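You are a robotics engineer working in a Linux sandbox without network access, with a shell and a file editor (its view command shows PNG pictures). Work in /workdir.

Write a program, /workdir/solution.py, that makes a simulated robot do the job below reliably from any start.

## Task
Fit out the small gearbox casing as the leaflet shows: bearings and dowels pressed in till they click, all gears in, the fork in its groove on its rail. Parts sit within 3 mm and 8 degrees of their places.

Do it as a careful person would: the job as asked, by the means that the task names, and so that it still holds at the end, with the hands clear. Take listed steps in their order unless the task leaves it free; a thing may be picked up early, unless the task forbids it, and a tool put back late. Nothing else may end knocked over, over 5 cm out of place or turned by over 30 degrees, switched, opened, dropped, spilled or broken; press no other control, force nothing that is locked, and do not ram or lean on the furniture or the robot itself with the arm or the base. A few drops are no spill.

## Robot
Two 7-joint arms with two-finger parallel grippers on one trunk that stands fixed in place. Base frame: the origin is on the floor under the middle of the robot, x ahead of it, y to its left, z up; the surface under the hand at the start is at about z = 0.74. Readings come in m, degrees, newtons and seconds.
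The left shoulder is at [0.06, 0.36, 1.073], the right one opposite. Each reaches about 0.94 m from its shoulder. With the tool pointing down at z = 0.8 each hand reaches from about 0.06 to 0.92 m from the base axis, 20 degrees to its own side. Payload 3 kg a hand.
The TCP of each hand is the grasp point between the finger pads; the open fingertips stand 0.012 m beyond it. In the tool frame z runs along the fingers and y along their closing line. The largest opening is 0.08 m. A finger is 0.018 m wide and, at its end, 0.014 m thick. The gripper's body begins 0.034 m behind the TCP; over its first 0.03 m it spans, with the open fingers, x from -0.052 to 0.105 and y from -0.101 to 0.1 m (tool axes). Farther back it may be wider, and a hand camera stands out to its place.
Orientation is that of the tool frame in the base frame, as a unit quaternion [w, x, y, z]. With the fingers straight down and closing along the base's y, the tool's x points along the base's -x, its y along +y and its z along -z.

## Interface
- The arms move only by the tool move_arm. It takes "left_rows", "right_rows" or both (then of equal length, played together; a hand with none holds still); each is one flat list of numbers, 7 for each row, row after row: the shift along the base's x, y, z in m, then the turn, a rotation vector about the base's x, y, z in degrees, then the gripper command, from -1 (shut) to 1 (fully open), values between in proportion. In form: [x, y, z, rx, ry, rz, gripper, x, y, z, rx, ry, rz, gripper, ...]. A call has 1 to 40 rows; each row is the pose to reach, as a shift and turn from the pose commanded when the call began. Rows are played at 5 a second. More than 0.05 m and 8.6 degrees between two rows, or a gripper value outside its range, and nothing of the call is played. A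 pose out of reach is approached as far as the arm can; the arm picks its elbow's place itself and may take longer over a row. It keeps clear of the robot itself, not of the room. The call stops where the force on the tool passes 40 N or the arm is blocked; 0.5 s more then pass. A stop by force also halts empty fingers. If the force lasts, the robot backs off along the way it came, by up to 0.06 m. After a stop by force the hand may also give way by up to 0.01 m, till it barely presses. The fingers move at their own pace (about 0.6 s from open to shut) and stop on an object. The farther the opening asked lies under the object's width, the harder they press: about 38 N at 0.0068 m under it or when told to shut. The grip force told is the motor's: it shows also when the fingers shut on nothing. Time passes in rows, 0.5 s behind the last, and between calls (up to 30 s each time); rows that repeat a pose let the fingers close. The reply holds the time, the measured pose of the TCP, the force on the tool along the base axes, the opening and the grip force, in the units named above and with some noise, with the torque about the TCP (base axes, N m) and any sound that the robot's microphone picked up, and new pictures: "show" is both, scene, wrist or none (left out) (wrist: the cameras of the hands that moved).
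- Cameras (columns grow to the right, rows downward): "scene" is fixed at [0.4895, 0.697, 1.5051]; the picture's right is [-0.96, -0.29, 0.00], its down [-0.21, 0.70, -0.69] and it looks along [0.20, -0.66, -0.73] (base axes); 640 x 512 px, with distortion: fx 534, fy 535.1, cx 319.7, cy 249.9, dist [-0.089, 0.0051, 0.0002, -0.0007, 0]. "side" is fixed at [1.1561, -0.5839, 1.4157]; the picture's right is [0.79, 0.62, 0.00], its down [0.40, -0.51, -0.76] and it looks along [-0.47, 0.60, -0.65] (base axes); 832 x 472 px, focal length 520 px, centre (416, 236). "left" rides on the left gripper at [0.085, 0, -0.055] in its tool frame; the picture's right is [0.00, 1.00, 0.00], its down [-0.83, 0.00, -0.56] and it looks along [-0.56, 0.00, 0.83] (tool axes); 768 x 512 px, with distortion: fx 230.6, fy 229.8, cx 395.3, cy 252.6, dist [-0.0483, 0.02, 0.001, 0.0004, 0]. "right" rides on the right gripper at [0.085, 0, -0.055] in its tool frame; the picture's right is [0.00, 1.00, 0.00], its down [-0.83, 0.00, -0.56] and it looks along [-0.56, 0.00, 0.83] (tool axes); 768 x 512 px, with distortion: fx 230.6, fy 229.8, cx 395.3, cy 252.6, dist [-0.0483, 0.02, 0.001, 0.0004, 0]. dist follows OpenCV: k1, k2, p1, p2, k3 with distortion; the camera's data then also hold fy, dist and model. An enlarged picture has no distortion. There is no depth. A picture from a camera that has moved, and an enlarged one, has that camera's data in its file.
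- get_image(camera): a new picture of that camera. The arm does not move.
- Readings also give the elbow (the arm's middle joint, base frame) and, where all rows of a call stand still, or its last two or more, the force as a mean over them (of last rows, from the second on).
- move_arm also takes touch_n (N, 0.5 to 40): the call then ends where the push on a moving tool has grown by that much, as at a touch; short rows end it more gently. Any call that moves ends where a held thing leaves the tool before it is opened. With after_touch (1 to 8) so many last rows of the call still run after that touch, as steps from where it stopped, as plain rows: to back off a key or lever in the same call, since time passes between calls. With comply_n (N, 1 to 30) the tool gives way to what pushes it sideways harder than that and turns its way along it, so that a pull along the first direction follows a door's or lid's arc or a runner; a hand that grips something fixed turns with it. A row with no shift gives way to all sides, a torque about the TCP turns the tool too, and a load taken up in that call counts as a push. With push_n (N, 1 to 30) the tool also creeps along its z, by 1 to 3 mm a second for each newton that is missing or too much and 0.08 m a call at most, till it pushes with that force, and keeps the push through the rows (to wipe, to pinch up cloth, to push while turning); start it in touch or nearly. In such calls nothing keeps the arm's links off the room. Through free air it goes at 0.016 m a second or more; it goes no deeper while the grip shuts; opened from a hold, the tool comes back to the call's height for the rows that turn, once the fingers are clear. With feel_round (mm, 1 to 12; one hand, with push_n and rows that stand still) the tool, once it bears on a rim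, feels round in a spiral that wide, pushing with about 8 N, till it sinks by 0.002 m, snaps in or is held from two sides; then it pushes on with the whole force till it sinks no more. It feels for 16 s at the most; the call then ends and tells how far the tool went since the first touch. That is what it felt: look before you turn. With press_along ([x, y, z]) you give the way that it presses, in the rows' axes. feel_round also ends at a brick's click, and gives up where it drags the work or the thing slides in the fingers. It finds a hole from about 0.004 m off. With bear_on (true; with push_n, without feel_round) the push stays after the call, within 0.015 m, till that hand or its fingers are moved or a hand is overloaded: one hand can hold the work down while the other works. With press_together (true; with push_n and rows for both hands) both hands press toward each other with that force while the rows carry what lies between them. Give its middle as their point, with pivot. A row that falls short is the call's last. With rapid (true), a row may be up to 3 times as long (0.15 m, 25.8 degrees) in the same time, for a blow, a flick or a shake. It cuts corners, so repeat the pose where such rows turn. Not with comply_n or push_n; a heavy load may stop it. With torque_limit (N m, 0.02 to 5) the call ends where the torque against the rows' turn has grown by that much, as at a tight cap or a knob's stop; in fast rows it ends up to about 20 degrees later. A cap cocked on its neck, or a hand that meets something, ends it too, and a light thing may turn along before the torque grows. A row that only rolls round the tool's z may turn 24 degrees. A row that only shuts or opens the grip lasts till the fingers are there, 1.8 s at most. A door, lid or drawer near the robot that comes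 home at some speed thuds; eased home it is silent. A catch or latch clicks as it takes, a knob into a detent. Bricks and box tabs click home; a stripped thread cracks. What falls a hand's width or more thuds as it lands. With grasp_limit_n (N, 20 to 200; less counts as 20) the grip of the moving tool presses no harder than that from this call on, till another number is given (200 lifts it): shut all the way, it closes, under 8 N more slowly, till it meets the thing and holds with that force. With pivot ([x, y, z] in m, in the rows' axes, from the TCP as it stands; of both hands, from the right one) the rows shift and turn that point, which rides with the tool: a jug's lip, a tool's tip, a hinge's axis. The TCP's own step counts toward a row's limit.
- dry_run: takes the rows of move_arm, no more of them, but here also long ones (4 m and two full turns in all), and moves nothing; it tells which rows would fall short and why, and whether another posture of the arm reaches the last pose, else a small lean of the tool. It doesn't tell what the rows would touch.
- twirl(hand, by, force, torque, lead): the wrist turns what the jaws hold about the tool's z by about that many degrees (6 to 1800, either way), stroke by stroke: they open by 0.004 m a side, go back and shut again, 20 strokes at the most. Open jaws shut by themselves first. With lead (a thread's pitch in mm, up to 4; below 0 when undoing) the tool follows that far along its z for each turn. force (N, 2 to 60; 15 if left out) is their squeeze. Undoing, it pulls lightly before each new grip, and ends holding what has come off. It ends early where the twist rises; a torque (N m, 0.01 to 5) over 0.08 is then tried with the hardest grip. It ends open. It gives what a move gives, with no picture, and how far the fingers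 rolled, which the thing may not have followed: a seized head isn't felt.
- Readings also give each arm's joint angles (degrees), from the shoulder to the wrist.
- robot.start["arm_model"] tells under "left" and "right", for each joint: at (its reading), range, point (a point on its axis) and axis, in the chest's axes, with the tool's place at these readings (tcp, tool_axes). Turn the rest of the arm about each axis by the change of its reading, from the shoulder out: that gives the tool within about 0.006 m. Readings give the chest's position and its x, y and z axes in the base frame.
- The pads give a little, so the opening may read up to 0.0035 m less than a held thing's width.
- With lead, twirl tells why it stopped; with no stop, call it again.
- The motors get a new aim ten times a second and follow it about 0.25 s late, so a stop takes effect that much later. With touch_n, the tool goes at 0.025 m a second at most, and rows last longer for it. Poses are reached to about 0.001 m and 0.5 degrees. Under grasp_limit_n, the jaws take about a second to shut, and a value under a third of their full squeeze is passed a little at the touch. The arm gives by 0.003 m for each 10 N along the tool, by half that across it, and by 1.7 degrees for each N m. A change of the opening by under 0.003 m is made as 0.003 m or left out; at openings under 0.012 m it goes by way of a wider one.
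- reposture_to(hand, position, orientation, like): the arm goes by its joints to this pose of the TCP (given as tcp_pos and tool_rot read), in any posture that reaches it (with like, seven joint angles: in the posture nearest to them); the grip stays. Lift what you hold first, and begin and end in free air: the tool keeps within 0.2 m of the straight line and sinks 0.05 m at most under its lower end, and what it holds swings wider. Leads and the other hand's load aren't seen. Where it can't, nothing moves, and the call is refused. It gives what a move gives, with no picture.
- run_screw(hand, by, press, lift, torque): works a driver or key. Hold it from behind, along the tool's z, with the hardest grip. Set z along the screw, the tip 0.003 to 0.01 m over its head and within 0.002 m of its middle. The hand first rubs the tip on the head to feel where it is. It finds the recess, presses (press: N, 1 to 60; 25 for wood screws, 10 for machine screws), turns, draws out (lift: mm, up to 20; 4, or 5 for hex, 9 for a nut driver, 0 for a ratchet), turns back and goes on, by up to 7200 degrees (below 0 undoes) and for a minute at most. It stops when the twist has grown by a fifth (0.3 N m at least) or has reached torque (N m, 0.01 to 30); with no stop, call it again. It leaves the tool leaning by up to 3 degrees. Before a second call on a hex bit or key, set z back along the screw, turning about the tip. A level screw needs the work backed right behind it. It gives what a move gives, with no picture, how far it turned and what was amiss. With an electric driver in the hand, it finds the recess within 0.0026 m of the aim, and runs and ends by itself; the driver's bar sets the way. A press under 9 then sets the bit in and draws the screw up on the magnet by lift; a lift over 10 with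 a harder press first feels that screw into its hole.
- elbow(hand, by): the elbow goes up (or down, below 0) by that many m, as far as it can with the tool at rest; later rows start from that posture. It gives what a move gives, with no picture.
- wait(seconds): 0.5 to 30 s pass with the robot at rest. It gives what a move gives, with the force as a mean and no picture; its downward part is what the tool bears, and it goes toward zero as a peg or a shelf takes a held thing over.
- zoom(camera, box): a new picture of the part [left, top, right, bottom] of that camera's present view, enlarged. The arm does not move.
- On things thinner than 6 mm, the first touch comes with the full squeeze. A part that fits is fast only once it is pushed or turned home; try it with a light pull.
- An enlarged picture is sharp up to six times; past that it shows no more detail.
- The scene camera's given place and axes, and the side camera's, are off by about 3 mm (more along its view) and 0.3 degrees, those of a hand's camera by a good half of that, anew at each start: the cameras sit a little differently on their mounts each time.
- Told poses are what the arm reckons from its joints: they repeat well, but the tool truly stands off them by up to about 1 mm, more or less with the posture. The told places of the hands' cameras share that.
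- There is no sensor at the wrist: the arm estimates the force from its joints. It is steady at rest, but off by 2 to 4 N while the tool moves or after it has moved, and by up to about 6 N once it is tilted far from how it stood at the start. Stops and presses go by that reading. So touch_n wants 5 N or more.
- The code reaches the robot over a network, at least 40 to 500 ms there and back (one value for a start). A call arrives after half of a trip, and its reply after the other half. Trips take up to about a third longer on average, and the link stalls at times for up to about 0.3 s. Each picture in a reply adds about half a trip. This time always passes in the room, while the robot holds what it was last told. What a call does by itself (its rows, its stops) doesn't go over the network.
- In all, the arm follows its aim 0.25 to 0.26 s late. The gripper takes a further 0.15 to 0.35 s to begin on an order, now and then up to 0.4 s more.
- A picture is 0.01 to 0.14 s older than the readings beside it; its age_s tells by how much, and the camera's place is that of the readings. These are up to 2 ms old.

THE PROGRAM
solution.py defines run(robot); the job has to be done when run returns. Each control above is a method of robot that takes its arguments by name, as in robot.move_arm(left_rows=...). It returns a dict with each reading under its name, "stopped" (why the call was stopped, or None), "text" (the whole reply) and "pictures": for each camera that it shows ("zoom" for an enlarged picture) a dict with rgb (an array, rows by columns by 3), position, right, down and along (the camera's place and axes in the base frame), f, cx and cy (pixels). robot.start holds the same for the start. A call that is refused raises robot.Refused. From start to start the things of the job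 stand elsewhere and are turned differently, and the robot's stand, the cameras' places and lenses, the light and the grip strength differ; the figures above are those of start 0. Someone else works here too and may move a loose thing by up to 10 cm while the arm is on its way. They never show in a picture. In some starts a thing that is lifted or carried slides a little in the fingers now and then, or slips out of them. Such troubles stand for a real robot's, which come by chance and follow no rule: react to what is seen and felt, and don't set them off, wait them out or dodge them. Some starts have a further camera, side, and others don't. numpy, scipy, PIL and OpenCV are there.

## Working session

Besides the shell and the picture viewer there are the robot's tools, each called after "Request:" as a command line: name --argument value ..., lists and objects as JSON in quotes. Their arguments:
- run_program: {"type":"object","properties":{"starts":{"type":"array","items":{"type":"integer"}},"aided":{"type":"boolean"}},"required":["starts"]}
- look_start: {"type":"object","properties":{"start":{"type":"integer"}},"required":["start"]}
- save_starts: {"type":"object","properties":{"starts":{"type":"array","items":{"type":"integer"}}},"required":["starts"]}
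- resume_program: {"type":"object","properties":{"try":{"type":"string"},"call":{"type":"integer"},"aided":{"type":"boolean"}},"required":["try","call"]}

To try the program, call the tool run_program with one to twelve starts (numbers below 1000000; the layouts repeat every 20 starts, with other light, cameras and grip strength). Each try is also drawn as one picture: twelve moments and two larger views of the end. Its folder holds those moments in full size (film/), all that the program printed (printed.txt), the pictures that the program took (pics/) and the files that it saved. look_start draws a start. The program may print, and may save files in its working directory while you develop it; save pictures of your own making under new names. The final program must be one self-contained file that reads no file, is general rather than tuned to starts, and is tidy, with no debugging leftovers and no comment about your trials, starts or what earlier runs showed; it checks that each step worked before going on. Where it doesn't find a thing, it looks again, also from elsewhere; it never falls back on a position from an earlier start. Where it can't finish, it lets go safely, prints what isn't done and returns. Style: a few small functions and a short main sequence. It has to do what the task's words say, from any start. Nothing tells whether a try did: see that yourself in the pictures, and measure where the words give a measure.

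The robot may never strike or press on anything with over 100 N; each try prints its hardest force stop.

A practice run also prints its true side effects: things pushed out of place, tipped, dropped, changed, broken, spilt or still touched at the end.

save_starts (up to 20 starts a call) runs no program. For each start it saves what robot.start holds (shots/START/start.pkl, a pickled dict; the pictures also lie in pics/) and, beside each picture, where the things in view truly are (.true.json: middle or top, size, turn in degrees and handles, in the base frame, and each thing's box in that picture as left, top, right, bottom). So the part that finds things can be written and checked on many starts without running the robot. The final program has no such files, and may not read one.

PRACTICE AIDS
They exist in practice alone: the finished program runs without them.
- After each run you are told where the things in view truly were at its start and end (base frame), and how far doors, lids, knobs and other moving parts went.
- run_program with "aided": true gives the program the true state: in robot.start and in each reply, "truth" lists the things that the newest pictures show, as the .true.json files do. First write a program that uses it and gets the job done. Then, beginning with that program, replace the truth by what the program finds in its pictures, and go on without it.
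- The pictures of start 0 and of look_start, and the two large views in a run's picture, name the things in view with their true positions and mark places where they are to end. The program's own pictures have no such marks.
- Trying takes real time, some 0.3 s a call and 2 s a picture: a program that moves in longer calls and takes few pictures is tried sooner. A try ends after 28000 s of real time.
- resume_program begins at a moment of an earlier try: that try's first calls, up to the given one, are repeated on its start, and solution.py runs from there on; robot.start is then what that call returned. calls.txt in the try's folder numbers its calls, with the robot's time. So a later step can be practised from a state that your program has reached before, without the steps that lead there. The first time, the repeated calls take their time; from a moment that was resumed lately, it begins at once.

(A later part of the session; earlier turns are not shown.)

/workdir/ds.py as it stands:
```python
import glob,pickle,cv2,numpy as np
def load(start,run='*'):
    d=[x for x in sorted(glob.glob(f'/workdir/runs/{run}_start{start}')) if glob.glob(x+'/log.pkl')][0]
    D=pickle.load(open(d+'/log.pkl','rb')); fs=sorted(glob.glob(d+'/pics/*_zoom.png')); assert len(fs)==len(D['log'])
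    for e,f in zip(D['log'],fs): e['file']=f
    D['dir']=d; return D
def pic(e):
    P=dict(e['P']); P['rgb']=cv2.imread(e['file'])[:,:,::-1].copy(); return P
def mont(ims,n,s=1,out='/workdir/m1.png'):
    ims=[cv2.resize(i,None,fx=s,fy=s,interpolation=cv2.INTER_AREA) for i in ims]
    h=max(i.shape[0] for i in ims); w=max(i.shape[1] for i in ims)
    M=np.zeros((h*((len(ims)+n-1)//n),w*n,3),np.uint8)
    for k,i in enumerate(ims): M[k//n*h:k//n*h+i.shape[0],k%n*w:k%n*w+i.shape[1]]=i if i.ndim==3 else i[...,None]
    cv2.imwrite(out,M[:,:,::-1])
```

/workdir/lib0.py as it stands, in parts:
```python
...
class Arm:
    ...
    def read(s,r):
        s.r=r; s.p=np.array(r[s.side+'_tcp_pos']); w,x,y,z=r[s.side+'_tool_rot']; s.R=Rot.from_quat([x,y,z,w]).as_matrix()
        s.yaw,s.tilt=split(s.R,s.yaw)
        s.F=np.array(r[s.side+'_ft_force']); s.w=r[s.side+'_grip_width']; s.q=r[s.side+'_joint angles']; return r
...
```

View /workdir/m1.png

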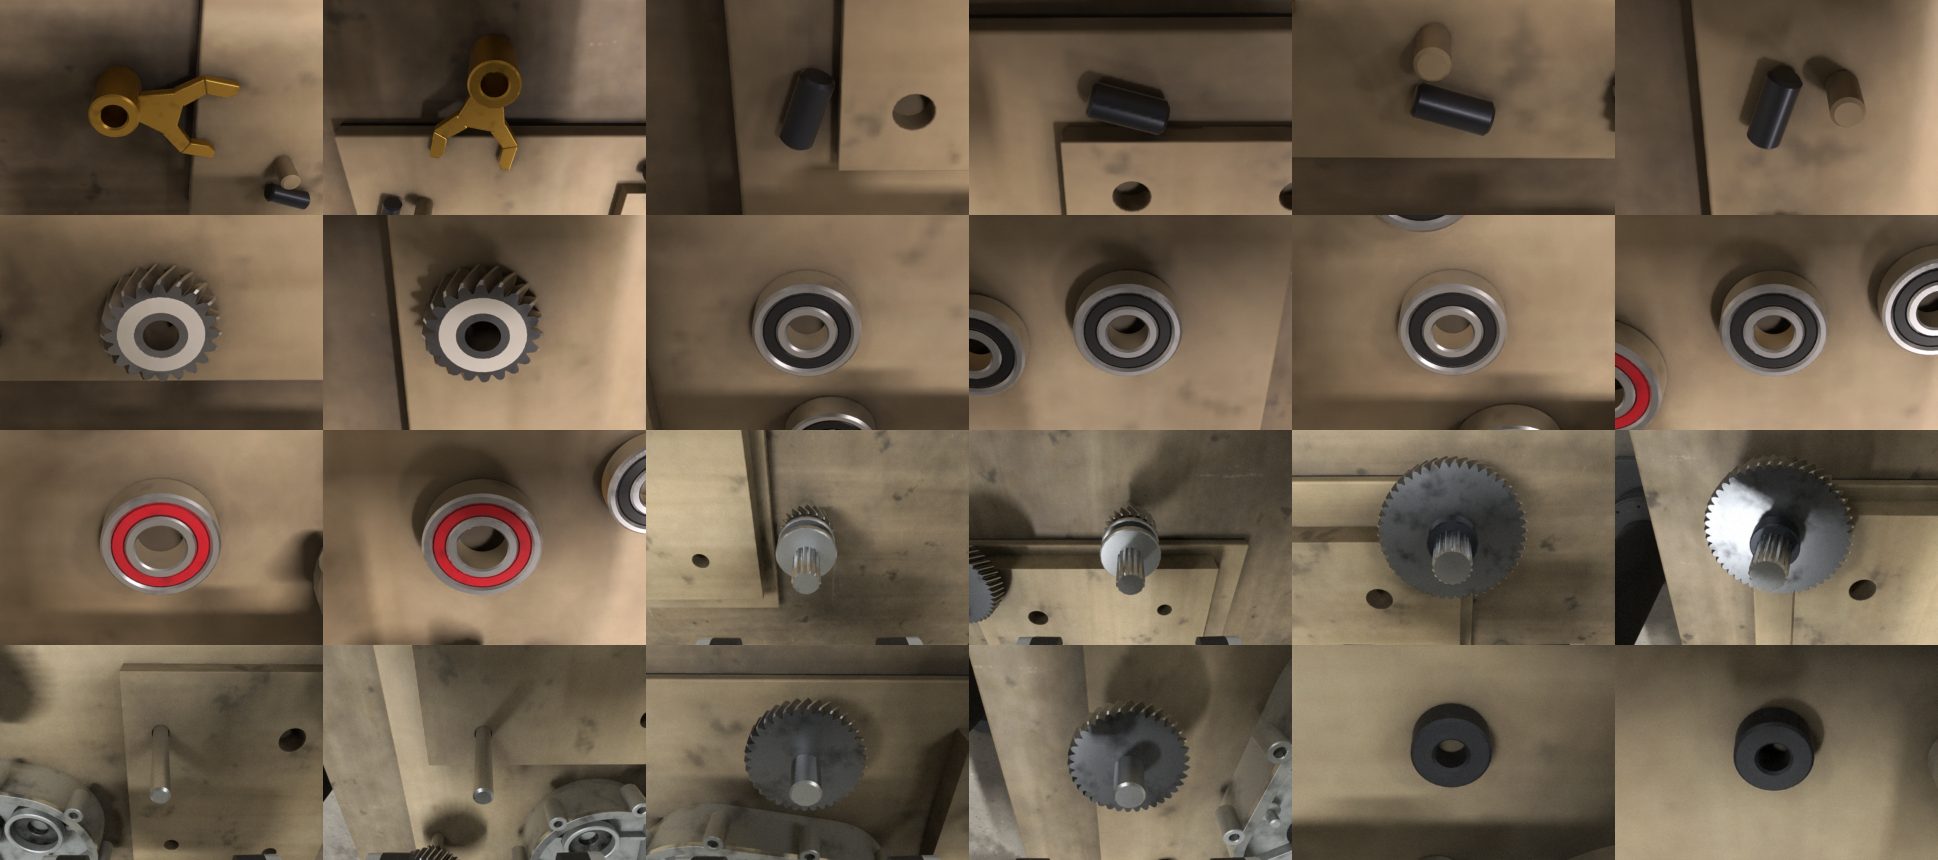

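```bash
cd /workdir; rm -rf runs/011_start2 runs/011_start3 runs/011_start12
mkdir -p src; cat > src/a_vision.py <<'EOF'
"""Fits out the small gearbox casing. Lengths are in mm and angles in degrees, in the base frame."""
import itertools

import cv2
import numpy as np
from scipy.spatial.transform import Rotation

UP = np.array([0.0, 0.0, 1.0])
CAMERA_AT = np.array([85.0, 0.0, -55.0])
CAMERA_AXES = np.array([[0, 1, 0], [-0.82764, 0, -0.56126], [-0.56126, 0, 0.82764]])


def unit(v):
    return v / np.maximum(np.linalg.norm(v, axis=-1, keepdims=True), 1e-9)


def turn(rotvec):
    return Rotation.from_rotvec(np.array(rotvec, float), degrees=True).as_matrix()


class Pose:
    """A rigid placement; calling it maps local points to the outer frame."""

    def __init__(self, pos=(0, 0, 0), rot=np.eye(3)):
        self.pos, self.rot = np.array(pos, float), np.array(rot, float)

    def __call__(self, pts):
        return np.asarray(pts, float) @ self.rot.T + self.pos

    def __mul__(self, other):
        return Pose(self(other.pos), self.rot @ other.rot)

    def inv(self):
        return Pose(-self.pos @ self.rot, self.rot.T)

    def shifted(self, by):
        return Pose(self.pos + by, self.rot)

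    @property
    def axis(self):
        return self.rot[:, 2]

    @property
    def tilt(self):
        return float(np.degrees(np.arccos(np.clip(self.rot[2, 2], -1, 1))))


def circle(r, z, x=0, y=0, weight=1):
    """Edge samples as rows of point, tangent and weight."""
    a = np.linspace(0, 2 * np.pi, int(np.clip(3 * r, 16, 64)), endpoint=False)
    c, s, one = np.cos(a), np.sin(a), np.ones_like(a)
    return np.c_[x + r * c, y + r * s, z * one, -s, c, 0 * a, weight * one]


def line(a, b, weight=1):
    a, b = np.array(a, float), np.array(b, float)
    n = max(1, int(np.linalg.norm(b - a) / 2))
    return np.c_[a + np.outer((np.arange(n) + 0.5) / n, b - a), np.tile([*unit(b - a), weight], (n, 1))]


class View:
    """A picture without distortion and the camera that took it."""

    def __init__(self, picture, eye_fix=np.zeros(3)):
        self.rgb = np.ascontiguousarray(picture['rgb'])
        self.f, self.centre = picture['f'], np.array([picture['cx'], picture['cy']])
        self.axes = Rotation.from_matrix([picture[k] for k in ('right', 'down', 'along')]).as_matrix()
        rot = self.axes.T @ CAMERA_AXES
        self.tool = Pose(1000 * np.array(picture['position']) - rot @ CAMERA_AT, rot)
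        self.eye = self.tool(CAMERA_AT + eye_fix)
        self.log = np.log(self.rgb.astype(np.float32) + 20)

    def project(self, pts):
        q = (pts - self.eye) @ self.axes.T
        return (self.centre + self.f * q[..., :2] / np.maximum(q[..., 2:], 1)).astype(np.float32)

    def scale(self, point):
        """Pixels for each mm at that point."""
        return self.f / max((point - self.eye) @ self.axes[2], 1)

    def shows(self, pts):
        uv = self.project(pts)
        return np.all((uv > 3) & (uv < np.array(self.rgb.shape[1::-1]) - 4), axis=-1)

    def find_edges(self, pts, tangents, reach):
        """For each edge sample: the way across it, how far off the picture's edge lies, and its clearness."""
        across = unit(np.cross(pts - self.eye, tangents))
        scale = self.scale(pts.mean(0))
        step = max(reach / 5, 0.5 / scale)
        offsets = np.arange(-12, 13) * step
        blurred = cv2.GaussianBlur(self.log, (0, 0), max(0.8 * step * scale, 0.8))
        rays = pts[:, None] + offsets[:, None] * across[:, None]
        profile = sum(cv2.remap(blurred, self.project(rays + k * 0.4 * tangents[:, None]), None, cv2.INTER_LINEAR,
                                borderMode=cv2.BORDER_REPLICATE) for k in (-1, 0, 1)) / 3
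        change = profile[:, 2:] - profile[:, :-2]
        slope = np.sqrt(change.mean(2) ** 2 + 4 * change.var(2))
        before, here, after = slope[:, :-2], slope[:, 1:-1], slope[:, 2:]
        clear = here / (here + 0.06) * (here >= before) * (here >= after)
        best = np.arange(len(pts)), (clear * np.exp(-0.5 * (offsets[2:-2] / (6 * step)) ** 2)).argmax(1)
        nudge = 0.5 * (before - after)[best] / np.minimum((before - 2 * here + after)[best], -1e-6)
        return across, offsets[2:-2][best[1]] + step * np.clip(nudge, -1, 1), clear[best]
EOF
cat > fcal.py <<'EOF'
import sys; sys.path.insert(0,'src')
from a_vision import *
import ds
from scipy.optimize import least_squares
S=(0,4,9,15,1,5,7,8,11,13,16,17,18)
V=[(s,e['side'],View(ds.pic(e))) for s in S for e in ds.load(s)['log'] if e['tag']=='fingers']
print(np.round(V[0][2].tool.rot,4), V[0][2].tool.pos, V[0][2].f,V[0][2].centre)
v=V[4][2]; im=cv2.resize(v.rgb[150:340,:200],None,fx=5,fy=5,interpolation=cv2.INTER_CUBIC); im=(255*(im/255)**0.6).astype(np.uint8)
v2=cv2.resize(v.rgb[150:340,568:],None,fx=5,fy=5,interpolation=cv2.INTER_CUBIC); v2=(255*(v2/255)**0.6).astype(np.uint8)
ds.mont([im,v2],2,0.8)
EOF
python3 fcal.py; python3 -c "
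import json;print(json.load(open('/workdir/runs/010_start0/pics/001_zoom.json')))"
```

```text
[[-1.0e+00  2.0e-04  1.5e-03]
 [ 2.0e-04  1.0e+00  6.0e-04]
 [-1.5e-03  6.0e-04 -1.0e+00]] [ 496.68231342  157.71672898 1012.62735267] 572.3 [385.2   6.9]
{'position': [0.4116, 0.1577, 1.0675], 'right': [0.0002, 1.0, 0.0006], 'down': [0.8268, -0.0005, 0.5625], 'along': [0.5625, 0.0004, -0.8268], 'f': 572.3, 'cx': 385.2, 'cy': 6.9, 'age_s': 0.042}
```

View /workdir/m1.png

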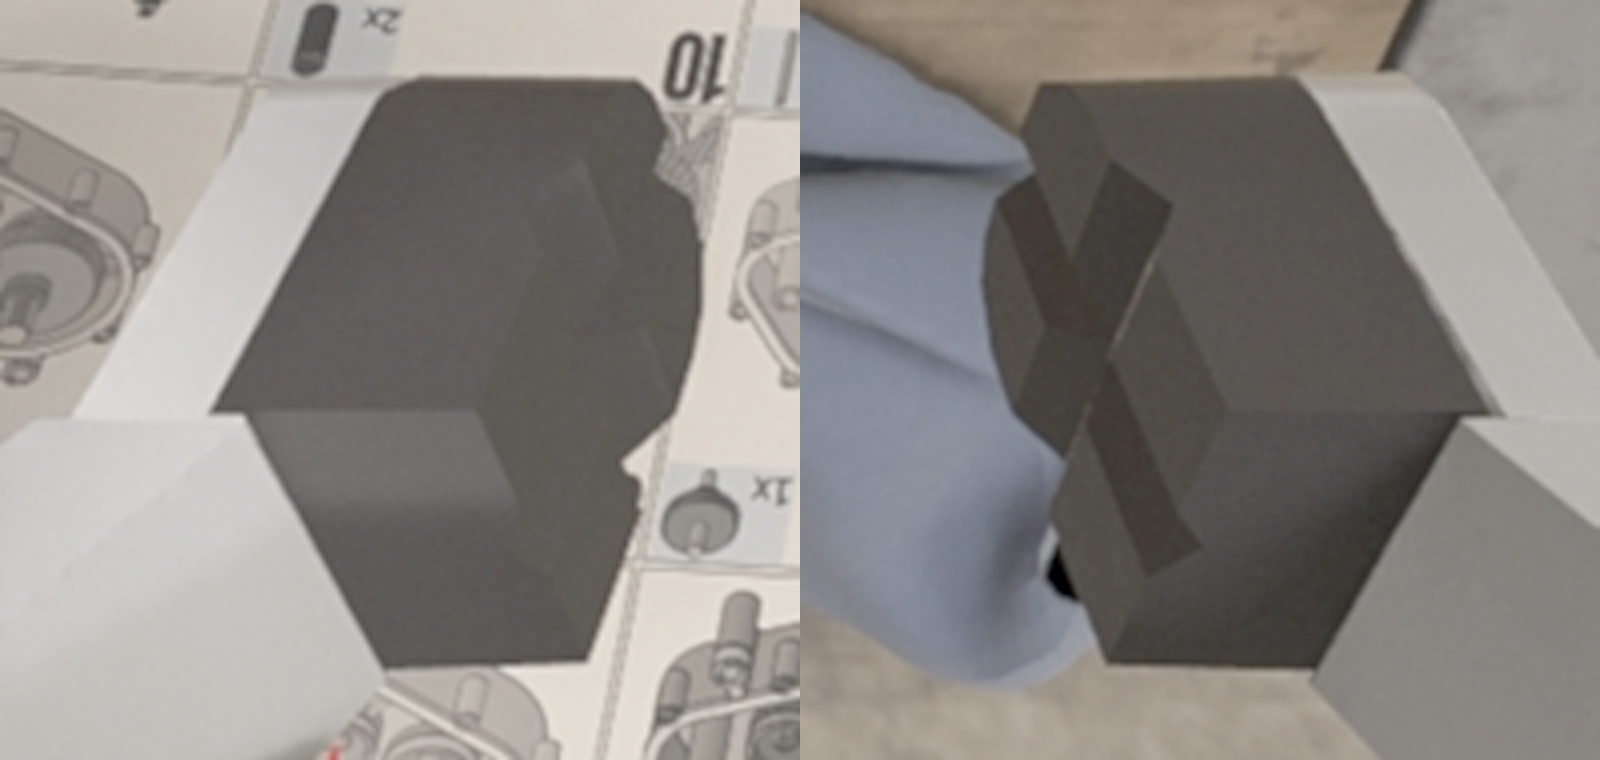

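```bash
cd /workdir; sed -i 's/0.82764/0.82693/g; s/0.56126/0.56231/g' src/a_vision.py
cat >> src/a_vision.py <<'EOF'

    def sweep(self, edges, reach):
        """The shift across the line of sight, within reach, that lays the edge samples best on the picture."""
        middle = edges[:, :3].mean(0)
        step = max(reach / 10, 0.3)
        shifts = np.mgrid[-reach:reach + 0.01:step, -reach:reach + 0.01:step].reshape(2, -1).T
        sight = unit(middle - self.eye)
        side = unit(np.cross(self.axes[1], sight))
        shifts = shifts @ np.array([side, np.cross(sight, side)])
        across = step * 0.8 * unit(np.cross(edges[:, :3] - self.eye, edges[:, 3:6]))
        blurred = cv2.GaussianBlur(self.log, (0, 0), max(0.6 * step * self.scale(middle), 0.7))
        one, other = (cv2.remap(blurred, self.project(edges[:, :3] + k * across + shifts[:, None]), None,
                                cv2.INTER_LINEAR, borderMode=cv2.BORDER_REPLICATE) for k in (-1, 1))
        slope = np.sqrt((one - other).mean(2) ** 2 + 4 * (one - other).var(2))
        return shifts[(slope / (slope + 0.25) @ edges[:, 6]).argmax()]


def placed(edges, pose):
    return np.c_[pose(edges[:, :3]), edges[:, 3:6] @ pose.rot.T, edges[:, 6]]
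EOF
cat > fcal.py <<'EOF'
import sys,pickle; sys.path.insert(0,'src')
from a_vision import *
import ds
from scipy.optimize import least_squares
S=(0,4,9,15,1,5,7,8,11,13,16,17,18)
V=[(s,e['side'],View(ds.pic(e))) for s in S for e in ds.load(s)['log'] if e['tag']=='fingers']
def back(v,uv,ax,val):
    d=np.r_[(np.array(uv)-v.centre)/v.f,1]@CAMERA_AXES; return CAMERA_AT+d*(val-CAMERA_AT[ax])/d[ax]
v=V[4][2]
segs=np.array([[back(v,(90,181),0,8.8),back(v,(56,248),0,8.8)],[back(v,(64,258),2,-6.5),back(v,(94,312),2,-6.5)],[back(v,(102,316),2,-6.5),back(v,(143,315),2,-6.5)],[back(v,(108,169.5),0,8.8),back(v,(156,170),0,8.8)]])
segs[...,1]*=-1
def edges(segs):
    E=[];I=[]
    for k,(a,b) in enumerate(segs):
        for m in (1,-1):
            t=np.linspace(0,1,8)[:,None]; p=(a+(b-a)*t)*[1,m,1]; E.append(np.c_[p,np.tile([*unit((b-a)*[1,m,1]),1],(8,1))]); I+=[(k,m,x) for x in t[:,0]]
    return np.vstack(E),np.array(I)
for it in range(4):
    E,I=edges(segs); F=[];Rs=[]
    for s,side,v in V:
        W=placed(E,v.tool); sh=v.sweep(W,5)
        for reach in (1.5,1,.5,.3,.3):
            N,o,c=v.find_edges(W[:,:3]+sh,W[:,3:6],reach); w=c/(1+(o/reach*2)**2)
            sh=sh+np.linalg.lstsq(N*w[:,None],o*w,rcond=None)[0]
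        F.append(-sh@v.tool.rot); Rs.append(o)
    F=np.array(F); Rs=np.array(Rs); N=N@v.tool.rot; med=np.median(Rs,0)
    for k in range(4):
        m=I[:,0]==k; sg=np.sign((N[m]*np.c_[0*I[m,1]+1,I[m,1],0*I[m,1]+1])@N[m][0]); c=np.polyfit(I[m,2],med[m]*sg,1)
        segs[k,0]+=N[m][0]*c[1]; segs[k,1]+=N[m][0]*(c[0]+c[1])
    segs-=F.mean(0)*[1,0,1]
    print(np.round(F.mean(0),2),np.round(F.std(0),2),np.median(np.abs(Rs)),np.mean(np.abs(Rs)>.3))
print(segs.round(2).tolist())
for i in range(0,len(V),4): print(V[i][0],V[i][1],F[i].round(2),F[i+3].round(2),V[i+1][1],F[i+1].round(2),F[i+2].round(2))
pickle.dump({(V[i][0],V[i][1]):F[i] for i in range(len(V))},open('fix.pkl','wb'))
EOF
python3 fcal.py
```

```text
[-1.12  0.26 -0.3 ] [0.56 1.51 1.55] 0.08947543856027657 0.1736778846153846
[-0.74 -0.1   0.47] [0.81 1.26 1.39] 0.0752916538143837 0.09645432692307693
[-0.38 -0.09  0.26] [0.99 1.09 1.61] 0.05345432610176591 0.042367788461538464
[-0.06 -0.09  0.04] [1.08 1.06 1.67] 0.05223025668710633 0.034555288461538464
[[[11.06, 48.25, 5.93], [11.14, 48.2, -6.1]], [[9.96, 46.92, -6.98], [-5.0, 46.86, -7.03]], [[-6.08, 45.88, -6.7], [-5.76, 39.16, -6.68]], [[11.02, 46.3, 8.21], [10.95, 38.25, 8.02]]]
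0 left [1.45 0.82 0.27] [1.54 0.91 0.19] right [1.03 1.29 0.65] [1.02 1.3  0.73]
4 left [-0.39 -1.61  1.41] [-0.34 -1.57  1.46] right [-0.76  0.03  1.78] [-0.76  0.04  1.82]
9 left [-0.76  0.9   0.78] [-1.27  0.55  1.19] right [-1.2   0.48  3.22] [-1.37  0.38  3.38]
15 left [ 0.03 -0.28  0.58] [ 0.05 -0.28  0.62] right [-2.59 -0.61  2.93] [-1.99 -0.1   2.59]
1 left [ 0.89 -1.28 -2.33] [ 0.93 -1.27 -2.3 ] right [0.24 0.41 0.76] [0.23 0.42 0.8 ]
5 left [ 0.91 -2.37 -0.43] [ 0.92 -2.34 -0.45] right [ 1.7   1.05 -1.67] [ 1.71  1.06 -1.62]
7 left [-0.6   0.07 -1.46] [-0.63  0.05 -1.41] right [-1.48  1.67 -3.93] [-1.34  1.73 -3.17]
8 left [-0.88 -0.73 -1.52] [-0.88 -0.72 -1.47] right [ 1.32 -0.62 -1.8 ] [ 1.31 -0.6  -1.72]
11 left [-1.26  0.93 -0.91] [-1.23  0.94 -0.87] right [ 0.19 -0.97 -0.22] [ 0.21 -0.97 -0.1 ]
13 left [ 0.76 -1.19 -1.82] [ 0.77 -1.18 -1.77] right [ 0.44 -0.93  0.78] [ 0.45 -0.93  0.83]
16 left [-1.69  0.14  1.46] [-1.68  0.16  1.47] right [0.1  1.33 1.84] [0.1  1.33 1.88]
17 left [ 0.78 -1.4  -0.12] [ 0.8  -1.38 -0.12] right [-1.22  1.35  1.77] [-1.34  1.28  1.89]
18 left [ 1.04 -1.2   0.17] [ 1.04 -1.19  0.16] right [ 0.25  0.23 -1.95] [ 0.24  0.23 -1.93]
```

```bash
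cd /workdir; python3 - <<'EOF'
s=open('fcal.py').read()
s=s.replace("segs[...,1]*=-1\n","""segs=np.array([[[11.06, 48.25, 5.93], [11.14, 48.2, -6.1]], [[9.96, 46.92, -6.98], [-5.0, 46.86, -7.03]], [[-6.08, 45.88, -6.7], [-5.76, 39.16, -6.68]], [[11.02, 46.3, 8.21], [10.95, 38.25, 8.02]]]); segs=CAMERA_AT+(segs-CAMERA_AT)*76.2/73.9
""")
s=s.replace("sh=v.sweep(W,5)","""A=[];b=[]
        for m in (1,-1):
            G=W[I[:,1]==m]; d=unit(G[:,:3].mean(0)-v.eye); A.append(np.eye(3)-np.outer(d,d)); b.append(v.sweep(G,5))
        sh=np.linalg.lstsq(np.vstack(A),np.hstack(b),rcond=None)[0]""").replace("W=placed(E,v.tool); A=","W=placed(E,v.tool); A=").replace("(1.5,1,.5,.3,.3)","(.6,.4,.3,.3)")
open('fcal.py','w').write(s)
EOF
python3 fcal.py
```

```text
[-0.02 -0.28 -0.04] [1.36 1.01 2.05] 0.049350711014350034 0.028545673076923076
[ 0.02 -0.28 -0.01] [1.33 1.04 2.06] 0.04919285581803198 0.032151442307692304
[-0.01 -0.29 -0.01] [1.32 1.03 2.06] 0.049274795949330166 0.03155048076923077
[ 0.01 -0.28  0.01] [1.33 1.04 2.06] 0.049107084043829276 0.03245192307692308
[[[8.76, 49.75, 7.87], [8.85, 49.7, -4.53]], [[7.63, 48.38, -5.44], [-7.8, 48.32, -5.49]], [[-8.91, 47.31, -5.15], [-8.58, 40.38, -5.13]], [[8.71, 47.74, 10.21], [8.64, 39.44, 10.01]]]
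0 left [1.47 0.79 0.3 ] [1.81 1.04 0.62] right [1.13 1.33 0.67] [1.13 1.34 0.75]
4 left [-0.32 -1.66  1.45] [-0.28 -1.62  1.49] right [-0.71  0.03  1.83] [-0.71  0.04  1.88]
9 left [-2.04  0.02  1.7 ] [-2.05  0.03  1.73] right [-1.34  0.38  3.42] [-1.33  0.38  3.51]
15 left [ 0.11 -0.29  0.6 ] [ 0.12 -0.29  0.63] right [-2.65 -0.58  3.08] [-2.65 -0.57  3.12]
1 left [ 1.   -1.32 -2.41] [ 1.04 -1.31 -2.38] right [0.32 0.42 0.79] [0.31 0.43 0.83]
5 left [ 1.01 -2.44 -0.46] [ 1.03 -2.41 -0.48] right [ 1.83  1.08 -1.73] [ 1.84  1.09 -1.68]
7 left [-0.54  0.07 -1.51] [-0.58  0.05 -1.48] right [ 2.36 -0.68 -6.32] [ 2.36 -0.67 -6.32]
8 left [-0.83 -0.75 -1.56] [-0.83 -0.75 -1.53] right [ 1.44 -0.64 -1.86] [ 1.43 -0.62 -1.79]
11 left [-1.21  0.97 -0.95] [-1.23  0.98 -0.97] right [ 0.28 -1.02 -0.34] [ 0.26 -1.03 -0.38]
13 left [ 0.87 -1.23 -1.87] [-1.92 -2.94 -1.74] right [ 0.52 -0.96  0.8 ] [ 0.54 -0.96  0.84]
16 left [-1.67  0.15  1.5 ] [-1.66  0.16  1.51] right [0.18 1.37 1.9 ] [0.18 1.37 1.94]
17 left [ 0.88 -1.44 -0.13] [ 0.9  -1.42 -0.13] right [-2.2   0.66  2.54] [-2.26  0.68  2.54]
18 left [ 1.14 -1.24  0.16] [ 1.15 -1.23  0.16] right [ 0.33  0.24 -2.01] [ 0.32  0.24 -1.99]
```

```bash
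cd /workdir; python3 - <<'EOF'
s=open('src/a_vision.py').read()
s=s[:s.index('def circle(')]+'''def circle(r, z, weight=1, dark=0, x=0, y=0):
    """Edge samples: rows of point, tangent, weight and dark side (1 inside, -1 outside, 0 either)."""
    a = np.linspace(0, 2 * np.pi, int(np.clip(3 * r, 16, 64)), endpoint=False)
    c, s, one = np.cos(a), np.sin(a), np.ones_like(a)
    return np.c_[x + r * c, y + r * s, z * one, -s, c, 0 * a, weight * one, dark * one]


def line(a, b, weight=1, dark=0):
    a, b = np.array(a, float), np.array(b, float)
    n = max(1, round(np.linalg.norm(b - a) / 2))
    return np.c_[a + np.outer((np.arange(n) + 0.5) / n, b - a), np.tile([*unit(b - a), weight, dark], (n, 1))]


def placed(edges, pose):
    return np.c_[pose(edges[:, :3]), edges[:, 3:6] @ pose.rot.T, edges[:, 6:]]


def contrast(change, dark):
    """How much a change of log colour looks like an edge with that dark side."""
    r, g, b = change[..., 0], change[..., 1], change[..., 2]
    mean = (r + g + b) / 3
    return np.sqrt(mean ** 2 + (r - g) ** 2 + (b - g) ** 2) * (mean * dark >= 0)


'''+s[s.index('class View'):s.index('    def find_edges')]+'''    def sample(self, image, pts):
        return cv2.remap(image, self.project(pts), None, cv2.INTER_LINEAR, borderMode=cv2.BORDER_REPLICATE)

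    def find_edges(self, edges, reach):
        """For each edge sample: the way across it, how far off the picture's edge lies, and its clearness."""
        pts, tangents = edges[:, :3], edges[:, 3:6]
        across = unit(np.cross(pts - self.eye, tangents))
        scale = self.scale(pts.mean(0))
        step = max(reach / 5, 0.5 / scale)
        offsets = np.arange(-12, 13) * step
        blurred = cv2.GaussianBlur(self.log, (0, 0), max(0.8 * step * scale, 0.8))
        rays = pts[:, None] + offsets[:, None] * across[:, None]
        profile = sum(self.sample(blurred, rays + k * tangents[:, None]) for k in (-0.4, 0, 0.4)) / 3
        slope = contrast(profile[:, 2:] - profile[:, :-2], edges[:, 7:])
        before, here, after = slope[:, :-2], slope[:, 1:-1], slope[:, 2:]
        clear = here / (here + 0.06) * (here >= before) * (here >= after)
        best = np.arange(len(pts)), (clear * np.exp(-0.5 * (offsets[2:-2] / (6 * step)) ** 2)).argmax(1)
        nudge = 0.5 * (before - after)[best] / np.minimum((before - 2 * here + after)[best], -1e-6)
        return across, offsets[2:-2][best[1]] + step * np.clip(nudge, -1, 1), clear[best]

    def sweep(self, edges, reach):
        """The shift across the line of sight, within reach, that lays the edge samples best on the picture."""
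        middle = edges[:, :3].mean(0)
        step = max(reach / 10, 0.3)
        sight = unit(middle - self.eye)
        side = unit(np.cross(self.axes[1], sight))
        shifts = np.mgrid[-reach:reach + 0.01:step, -reach:reach + 0.01:step].reshape(2, -1).T
        shifts = shifts @ np.array([side, np.cross(sight, side)])
        across = step * 0.8 * unit(np.cross(edges[:, :3] - self.eye, edges[:, 3:6]))
        blurred = cv2.GaussianBlur(self.log, (0, 0), max(0.6 * step * self.scale(middle), 0.7))
        pts = edges[:, :3] + shifts[:, None]
        slope = contrast(self.sample(blurred, pts + across) - self.sample(blurred, pts - across), edges[:, 7])
        return shifts[(slope / (slope + 0.25) @ edges[:, 6]).argmax()]
'''
open('src/a_vision.py','w').write(s)
s=open('fcal.py').read()
s=s.replace("np.tile([*unit((b-a)*[1,m,1]),1],(8,1))","np.tile([*unit((b-a)*[1,m,1]),1,m*(1,1,1,-1)[k]],(8,1))").replace("v.find_edges(W[:,:3]+sh,W[:,3:6],reach)","v.find_edges(W+np.r_[sh,[0]*5],reach)").replace("sweep(G,5)","sweep(G,6)")
open('fcal.py','w').write(s)
EOF
python3 fcal.py
```

```text
[ 1.35  1.05 -1.79] [6.68 2.61 5.14] 0.23372661894186603 0.41646634615384615
[ 0.07  0.68 -1.49] [6.77 3.1  5.85] 0.2404356313399237 0.42037259615384615
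[ 2.26  1.2  -3.13] [6.97 3.1  5.63] 0.25880971391929786 0.45162259615384615
[ 5.76  0.79 -4.63] [7.04 3.06 5.7 ] 0.2763251438190053 0.4696514423076923
[[[-0.68, 49.75, 18.86], [-0.63, 49.65, 6.46]], [[-1.81, 48.42, 5.52], [-17.24, 48.25, 5.55]], [[-18.3, 47.31, 5.92], [-18.1, 40.38, 5.74]], [[-0.76, 47.74, 21.16], [-0.84, 39.44, 20.96]]]
0 left [ 0.87 -5.91 -1.07] [10.01  0.05 -9.33] right [-13.59   0.4    7.3 ] [ 10.63  -0.14 -10.52]
4 left [ 2.58  4.43 -2.93] [ 4.24  2.23 -1.64] right [1.72 6.99 0.65] [ 3.87  4.37 -1.66]
9 left [16.2   0.21 -5.52] [12.38  0.09 -9.8 ] right [10.   -0.18 -8.67] [10.84 -0.24 -8.82]
15 left [-13.12  -0.21   7.27] [ 11.57   0.07 -10.33] right [  9.91  -0.69 -10.71] [ 10.5   -0.02 -10.42]
1 left [-8.24 -2.29  7.66] [-4.37  0.26  8.32] right [-1.88  6.43  0.13] [16.95  0.16 -5.77]
5 left [ 3.8   4.62 -2.46] [ 8.04 -0.05 -8.64] right [ 3.34 -5.01 -2.63] [ 8.67 -1.03 -9.28]
7 left [ 9.55  0.81 -4.91] [  9.4   -0.12 -10.09] right [ 1.08  6.03 -1.85] [ 6.32  2.54 -7.3 ]
8 left [ 9.42  2.97 -2.45] [ 9.850e+00  1.000e-02 -1.052e+01] right [-8.03  0.42  6.82] [ 5.81  3.2  -4.24]
11 left [14.06  0.92 -5.72] [  9.92  -0.29 -10.82] right [ 1.04 -6.7  -0.47] [  9.28  -0.21 -10.25]
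13 left [13.72 -0.38 -8.07] [  9.71   0.26 -10.1 ] right [1.15 6.09 1.24] [ 6.05  3.43 -2.78]
16 left [ 8.31 -2.53 -6.53] [ 10.27  -0.14 -10.57] right [1.97 7.52 0.88] [10.07 -0.42 -9.62]
17 left [-0.6   5.85 -1.82] [ 10.69  -0.05 -10.01] right [13.52  0.94 -6.44] [11.03  0.06 -9.81]
18 left [-2.95 -5.92 -2.31] [ 1.069e+01  1.000e-02 -9.850e+00] right [-6.74  2.76  6.36] [  9.77  -0.34 -10.42]
```

```bash
cd /workdir; sed -i 's/m\*(1,1,1,-1)/-m*(1,1,1,-1)/' fcal.py; python3 fcal.py | tail -16
```

```text
[-0.   -0.25 -0.  ] [1.34 0.99 2.05] 0.04658754289030932 0.09525240384615384
[ 0.   -0.25 -0.  ] [1.35 0.99 2.06] 0.047127556915632585 0.09555288461538461
[[[8.75, 49.75, 7.88], [8.84, 49.71, -4.53]], [[7.62, 48.39, -5.44], [-7.81, 48.32, -5.49]], [[-8.9, 47.31, -5.12], [-8.56, 40.38, -5.08]], [[8.7, 47.74, 10.21], [8.63, 39.44, 10.01]]]
0 left [1.8  1.01 0.6 ] [1.8  1.05 0.63] right [1.13 1.33 0.67] [1.11 1.34 0.71]
4 left [-0.32 -1.66  1.45] [-0.28 -1.63  1.44] right [-0.72  0.03  1.83] [-0.72  0.04  1.84]
9 left [-2.04  0.02  1.69] [-2.06  0.04  1.72] right [-1.35  0.38  3.42] [-1.38  0.4   3.43]
15 left [ 0.11 -0.29  0.6 ] [ 0.12 -0.28  0.63] right [-2.65 -0.58  3.09] [-2.67 -0.57  3.09]
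1 left [ 1.   -1.32 -2.4 ] [ 1.03 -1.31 -2.38] right [0.32 0.42 0.8 ] [0.3  0.43 0.78]
5 left [ 1.03 -2.43 -0.44] [ 1.07 -2.4  -0.4 ] right [ 1.83  1.09 -1.72] [ 1.84  1.09 -1.7 ]
7 left [-0.55  0.07 -1.51] [-0.6   0.06 -1.47] right [ 2.35 -0.68 -6.32] [ 2.36 -0.67 -6.3 ]
8 left [-0.86 -0.75 -1.61] [-0.83 -0.74 -1.56] right [ 1.44 -0.64 -1.86] [ 1.4  -0.62 -1.83]
11 left [-1.26  0.89 -0.84] [-1.25  0.98 -1.01] right [ 0.3  -1.06 -0.42] [ 0.28 -1.05 -0.41]
13 left [ 0.86 -1.23 -1.87] [-2.13 -1.26 -1.86] right [ 0.53 -0.96  0.8 ] [ 0.52 -0.96  0.81]
16 left [-1.67  0.15  1.5 ] [-1.67  0.16  1.48] right [0.17 1.37 1.9 ] [0.17 1.37 1.92]
17 left [ 0.88 -1.44 -0.13] [ 0.89 -1.42 -0.16] right [-2.21  0.66  2.53] [-2.27  0.68  2.52]
18 left [ 1.14 -1.24  0.16] [ 1.15 -1.23  0.14] right [ 0.32  0.24 -2.  ] [ 0.32  0.24 -2.  ]
```

```bash
cd /workdir; cat >> src/a_vision.py <<'EOF'

    def visible(self, shape, pose, screens=()):
        """The shape's edge samples that are in the picture and not behind one of the screens."""
        edges = placed(shape.outline(pose.inv()(self.eye)), pose)
        edges = edges[self.shows(edges[:, :3])]
        for screen, at in screens:
            edges = edges[~screen.hides(at.inv()(edges[:, :3]), at.inv()(self.eye))]
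        return edges


class Shape:
    """Upright cylinders (radius, foot, top, edge weight, x, y) with further edges drawn on them."""

    def __init__(self, solids, marks=(), dark=0):
        self.solids = np.array([(*s, 0, 0)[:6] for s in solids], float)
        self.dark = dark
        drawn = [s for s in self.solids if s[3]]
        rims = [circle(r, z, w, dark * k, x, y) for r, *ends, w, x, y in drawn for z, k in zip(ends, (0, 0))]
        self.edges = np.vstack([*rims, *marks])
        self.height = self.solids[:, 2].max()

    def hides(self, pts, eye):
        r, foot, top, _, x, y = self.solids.T[:, :, None]
        dx, dy, dz = (eye - pts).T + 1e-9
        px, py = pts[:, 0] - x, pts[:, 1] - y
        one, other = (foot + 0.1 - pts[:, 2]) / dz, (top - 0.1 - pts[:, 2]) / dz
        enter, leave = np.maximum(np.minimum(one, other), 0), np.minimum(np.maximum(one, other), 1)
        t = np.clip(-(px * dx + py * dy) / (dx * dx + dy * dy), enter, leave)
        return ((enter < leave) & (np.hypot(px + t * dx, py + t * dy) < r - 0.15)).any(0)

    def outline(self, eye):
        edges = [self.edges]
        for r, foot, top, weight, x, y in self.solids:
            away = np.hypot(eye[0] - x, eye[1] - y)
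            if weight and away > r and top - foot > 3:
                for side in (-1, 1):
                    a = np.arctan2(eye[1] - y, eye[0] - x) + side * np.arccos(r / away)
                    at = x + r * np.cos(a), y + r * np.sin(a)
                    edges.append(line((*at, foot), (*at, top), weight, side * self.dark))
        edges = np.vstack(edges)
        return edges[~self.hides(edges[:, :3], eye)]


def fit(views, shape, pose, spread, frame=None, screens=(), reaches=(1.2, 0.7, 0.4, 0.3)):
    """Refines a pose on the pictures' edges; spread says how far it may be off along and about the frame's axes.

    Returns the pose and the share of the shape's edges that the pictures bear out.
    """
    frame = frame or Pose(pose((0, 0, shape.height / 2)))
    now, x = pose, np.zeros(6)
    for reach in reaches:
        rows = []
        for view in views:
            edges = view.visible(shape, now, screens)
            if len(edges) > 5:
                across, off, clear = view.find_edges(edges, reach)
                lever = np.radians(np.cross(edges[:, :3] - frame.pos, across))
                slopes = np.c_[across @ frame.rot, lever @ frame.rot]
                blur = max(0.5 * reach, 0.7 / view.scale(frame.pos))
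                rows.append(np.c_[slopes, off + slopes @ x, clear, edges[:, 6], blur / edges[:, 6]])
        if not rows:
            return pose, 0
        rows = np.vstack(rows)
        slopes, (off, clear, weight, slack) = rows[:, :6], rows[:, 6:].T
        for _ in range(5):
            agree = clear / (1 + ((off - slopes @ x) / slack) ** 2)
            weighted = slopes.T * agree / (2 * slack) ** 2
            x = np.linalg.solve(weighted @ slopes + np.diag(1 / np.square(spread)), weighted @ off)
        now = frame * Pose(x[:3], turn(x[3:])) * frame.inv() * pose
    return now, float(agree @ weight / weight.sum())
EOF
cat > src/b_models.py <<'EOF'


LUGS = [(-75.86, -17.85), (-63.99, 42.37), (-40.3, 97.51), (17.13, 110.34), (69.58, 8.19), (71.3, -52.31),
        (35.89, -102.03), (-17.49, -119.07), (-59.42, -74.74)]
EOF
python3 - <<'EOF'
import numpy as np
L=np.array([(-40.01,-12.95),(-28.14,47.27),(-4.45,102.41),(52.98,115.24),(105.43,13.09),(107.15,-47.41),(71.74,-97.13),(18.36,-114.17),(-23.57,-69.84)])-[35.85,4.9]
print(L.round(2).tolist())
import sys; sys.path.insert(0,'/workdir'); sys.path.insert(0,'/workdir/src')
from a_vision import *
import ds,pickle
F=pickle.load(open('/workdir/fix.pkl','rb'))
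D=ds.load(9); ims=[]
for e in [e for e in D['log'] if e['tag']=='survey'][2:4]:
    v=View(ds.pic(e),F[9,e['side']]); 
    g=np.mgrid[-110:110:.3,-140:140:.3]; P=np.stack([g[0]+D['B'][0]*1000+35,g[1]+D['B'][1]*1000+5,0*g[0]+795.7],-1)
    im=v.sample(v.rgb,P).copy()
    for k in range(-140,141,20):
        cv2.line(im,(int((k+140)/.3),0),(int((k+140)/.3),999),(0,255,255),1); cv2.line(im,(0,int((k+110)/.3)),(999,int((k+110)/.3)),(0,255,255),1) if 0 else None
        cv2.putText(im,str(k),(int((k+140)/.3),12),0,.4,(255,255,0))
    for k in range(-100,101,20): cv2.line(im,(0,int((k+110)/.3)),(999,int((k+110)/.3)),(0,255,255),1); cv2.putText(im,str(k),(0,int((k+110)/.3)),0,.4,(255,255,0))
    for x,y in L: cv2.circle(im,(int((y+140)/.3),int((x+110)/.3)),3,(255,0,0),-1)
    ims.append(im)
ds.mont(ims[1:],1,1)
EOF
```

```text
[[-75.86, -17.85], [-63.99, 42.37], [-40.3, 97.51], [17.13, 110.34], [69.58, 8.19], [71.3, -52.31], [35.89, -102.03], [-17.49, -119.07], [-59.42, -74.74]]
```

View /workdir/m1.png

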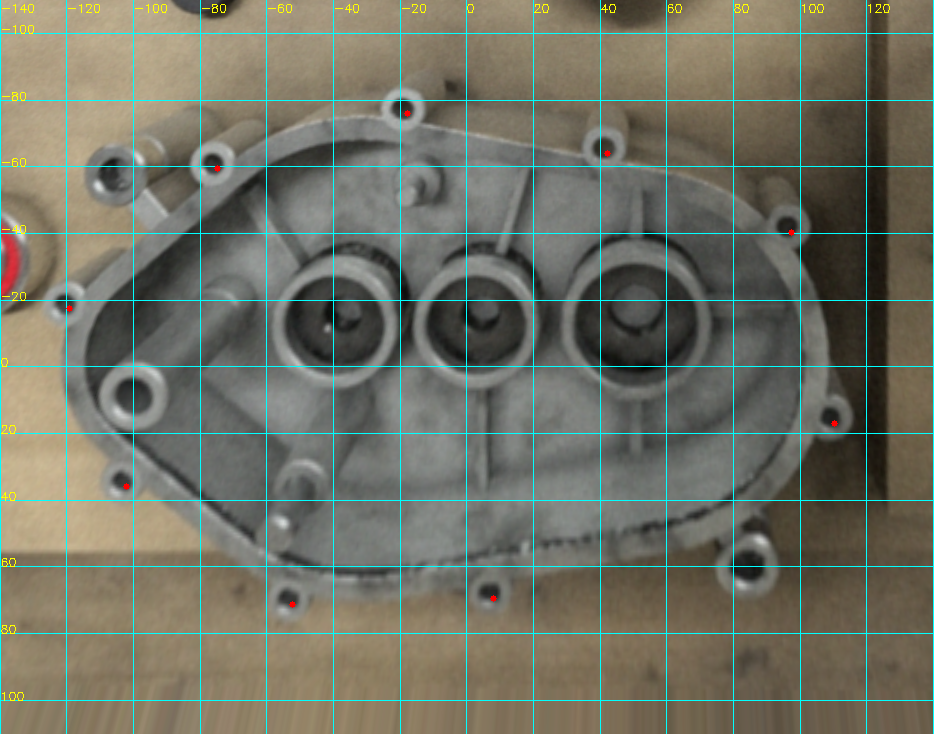

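```bash
cd /workdir; cat > ccal.py <<'EOF'
import sys,pickle; sys.path.insert(0,'src')
from a_vision import *
import ds
F=pickle.load(open('fix.pkl','rb')); F[13,'left']=np.array([.86,-1.23,-1.87])
S=(0,4,9,15,1,5,7,8,11,13,16,17,18)
L=[[-75.86, -17.85], [-63.99, 42.37], [-40.3, 97.51], [17.13, 110.34], [69.58, 8.19], [71.3, -52.31], [35.89, -102.03], [-17.49, -119.07], [-59.42, -74.74]]
C={f'lug{i}':[x,y,55.7,3.1,6.4] for i,(x,y) in enumerate(L)}
C.update(big=[0,52,36.3,20.3,24.3],mid=[0,0,36.3,16.3,20.5],third=[0,-46.25,36.3,16.3,20.5],rail=[0,-88.25,71.2,5.25,9.3],post=[34.05,-46.25,78,4.2],sh=[34.05,-46.25,60.4,7.6],pin=[-42.9,-22.2,40.2,2.85],A=[-56,-104.2,55.3,5.2,9.3],B=[62.1,85.7,55.3,5.2,9.3])
def shape():
    return Shape([(9.5,20,71,0,0,-88.25),(8,20,60,0,34.05,-46.25),(4.8,60,77.5,0,34.05,-46.25)],[circle(r,v[2],1,1 if (j==0 and len(v)==5 and r<6) else 0,v[0],v[1]) for v in C.values() for j,r in enumerate(v[3:])])
V=[]
for s in S:
    D=ds.load(s)
    for e in D['log']:
        if e['tag']=='casing':
            v=View(ds.pic(e),F[s,e['side']]); p=Pose([*(D['B']*1000+[35,5]),740]); p=p.shifted(v.sweep(v.visible(shape(),p),4)); V.append([s,e['side'],v,p,D['B']*1000+[35,5]])
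for it in range(3):
    sh=shape(); Q=[]
    for e in V: e[3],q=fit([e[2]],sh,e[3],[3,3,3,.3,.3,.3],reaches=(1.2,.7,.4,.3) if it==0 else (.5,.3)); Q.append(q)
    print('quality',np.round(np.percentile(Q,[0,10,50,90]),2))
    for k,c in C.items():
        J=[];b=[];W=[];I=[]
        for s,side,v,p,_ in V:
            E=np.vstack([np.c_[circle(r,c[2],1,0,c[0],c[1]),np.full(len(circle(r,0)),j)] for j,r in enumerate(c[3:])])
            if not v.shows(p(E[:,:3])).all(): continue
            N,o,cl=v.find_edges(placed(E[:,:8],p),.4); N=N@p.rot; rad=(unit(E[:,:3]-c[:3])*N).sum(1)
            J.append(np.c_[N,*[rad*(E[:,8]==j) for j in range(len(c)-3)]]); b.append(o); W.append(cl); I.append(E[:,8])
        J,b,W,I=np.vstack(J),np.hstack(b),np.hstack(W),np.hstack(I); x=np.zeros(J.shape[1])
        for _ in range(6): w=W/(1+((b-J@x)/.2)**2); x=np.linalg.solve(J.T*w@J+np.eye(len(x)),J.T*w@b)
        C[k]=list(np.array(c)+x)
        if it==2: print(k,np.round(C[k],2),[round(w[I==j].mean(),2) for j in range(len(c)-3)])
P=np.array([e[3].pos-[*e[4],740] for e in V]).reshape(-1,3,3); T=np.array([(e[3].pos-[*e[4],740])@e[2].tool.rot for e in V]).reshape(-1,3,3)
print('mean pos',P.mean((0,1)).round(2),'tool-frame bias',T.mean((0,1)).round(2),((T[:,0]+T[:,2])/2).mean(0).round(2),'sd',((T[:,0]+T[:,2])/2).std(0).round(2))
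print('sd within arm',(P-P.mean(1,keepdims=True)).std((0,1)).round(2),'between',P.mean(1).std(0).round(2))
print('rot',np.array([Rotation.from_matrix(e[3].rot).as_rotvec(degrees=True) for e in V]).std(0).round(2))
for i in range(0,8): print(V[3*i][:2],P[i].round(1).tolist())
EOF
time python3 ccal.py
```

```text
quality [0.38 0.42 0.48 0.53]
quality [0.41 0.45 0.53 0.57]
quality [0.42 0.46 0.53 0.58]
lug0 [-75.8  -17.81  56.     3.21   6.21] [np.float64(0.45), np.float64(0.45)]
lug1 [-64.    42.34  55.94   3.19   6.32] [np.float64(0.54), np.float64(0.35)]
lug2 [-40.33  97.58  55.72   3.09   6.62] [np.float64(0.59), np.float64(0.38)]
lug3 [ 17.14 110.42  55.73   2.99   6.62] [np.float64(0.62), np.float64(0.37)]
lug4 [69.59  8.3  55.6   3.05  6.71] [np.float64(0.67), np.float64(0.4)]
lug5 [ 71.43 -52.27  55.58   3.06   6.66] [np.float64(0.67), np.float64(0.36)]
lug6 [  36.   -102.06   55.61    3.06    6.58] [np.float64(0.66), np.float64(0.3)]
lug7 [ -17.37 -119.23   55.51    3.      6.54] [np.float64(0.63), np.float64(0.31)]
lug8 [-59.43 -74.76  55.52   3.16   6.58] [np.float64(0.65), np.float64(0.36)]
big [ 0.08 51.83 36.18 20.25 24.34] [np.float64(0.53), np.float64(0.33)]
mid [-1.000e-02 -1.500e-01  3.612e+01  1.630e+01  2.032e+01] [np.float64(0.53), np.float64(0.26)]
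third [-2.000e-02 -4.611e+01  3.625e+01  1.621e+01  2.030e+01] [np.float64(0.53), np.float64(0.3)]
rail [ 8.000e-02 -8.819e+01  7.136e+01  5.250e+00  9.520e+00] [np.float64(0.7), np.float64(0.59)]
post [ 34.04 -46.19  78.6    4.05] [np.float64(0.49)]
sh [ 34.   -46.2   60.46   7.98] [np.float64(0.33)]
pin [-42.95 -22.08  40.26   2.9 ] [np.float64(0.49)]
A [ -55.92 -104.16   55.26    5.29    9.44] [np.float64(0.54), np.float64(0.51)]
B [62.15 85.73 55.26  5.39  9.47] [np.float64(0.56), np.float64(0.55)]
mean pos [-0.05  0.2  -0.25] tool-frame bias [ 0.42 -0.2   0.25] [ 0.54 -0.15  0.22] sd [0.25 0.3  0.42]
sd within arm [0.52 0.38 0.17] between [0.66 0.67 0.44]
rot [0.14 0.13 0.09]
[0, 'right'] [[-1.6, 0.0, -0.6], [-0.5, -0.8, -0.8], [-0.0, 0.4, -0.3]]
[0, 'left'] [[0.2, 0.8, 0.0], [1.3, 0.7, -0.3], [1.3, 0.1, 0.1]]
[4, 'right'] [[-1.5, 0.7, -0.6], [-0.4, 0.0, -0.5], [-0.3, 0.8, -0.5]]
[4, 'left'] [[0.1, 0.5, -0.1], [0.5, 0.5, -0.1], [0.7, 0.1, 0.4]]
[9, 'right'] [[-0.3, 0.7, -0.4], [0.3, 0.7, -0.3], [0.5, 1.1, -0.3]]
[9, 'left'] [[-1.7, -1.4, -0.2], [-0.9, 0.0, -0.3], [0.2, -0.4, 0.0]]
[15, 'right'] [[-0.2, -0.9, -0.7], [0.1, -1.3, -0.7], [0.4, -0.4, -0.3]]
[15, 'left'] [[0.1, 0.8, 0.4], [0.6, 1.4, 0.4], [0.8, 0.5, 0.5]]
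real	0m23.276s
user	0m22.088s
sys	0m1.674s
```

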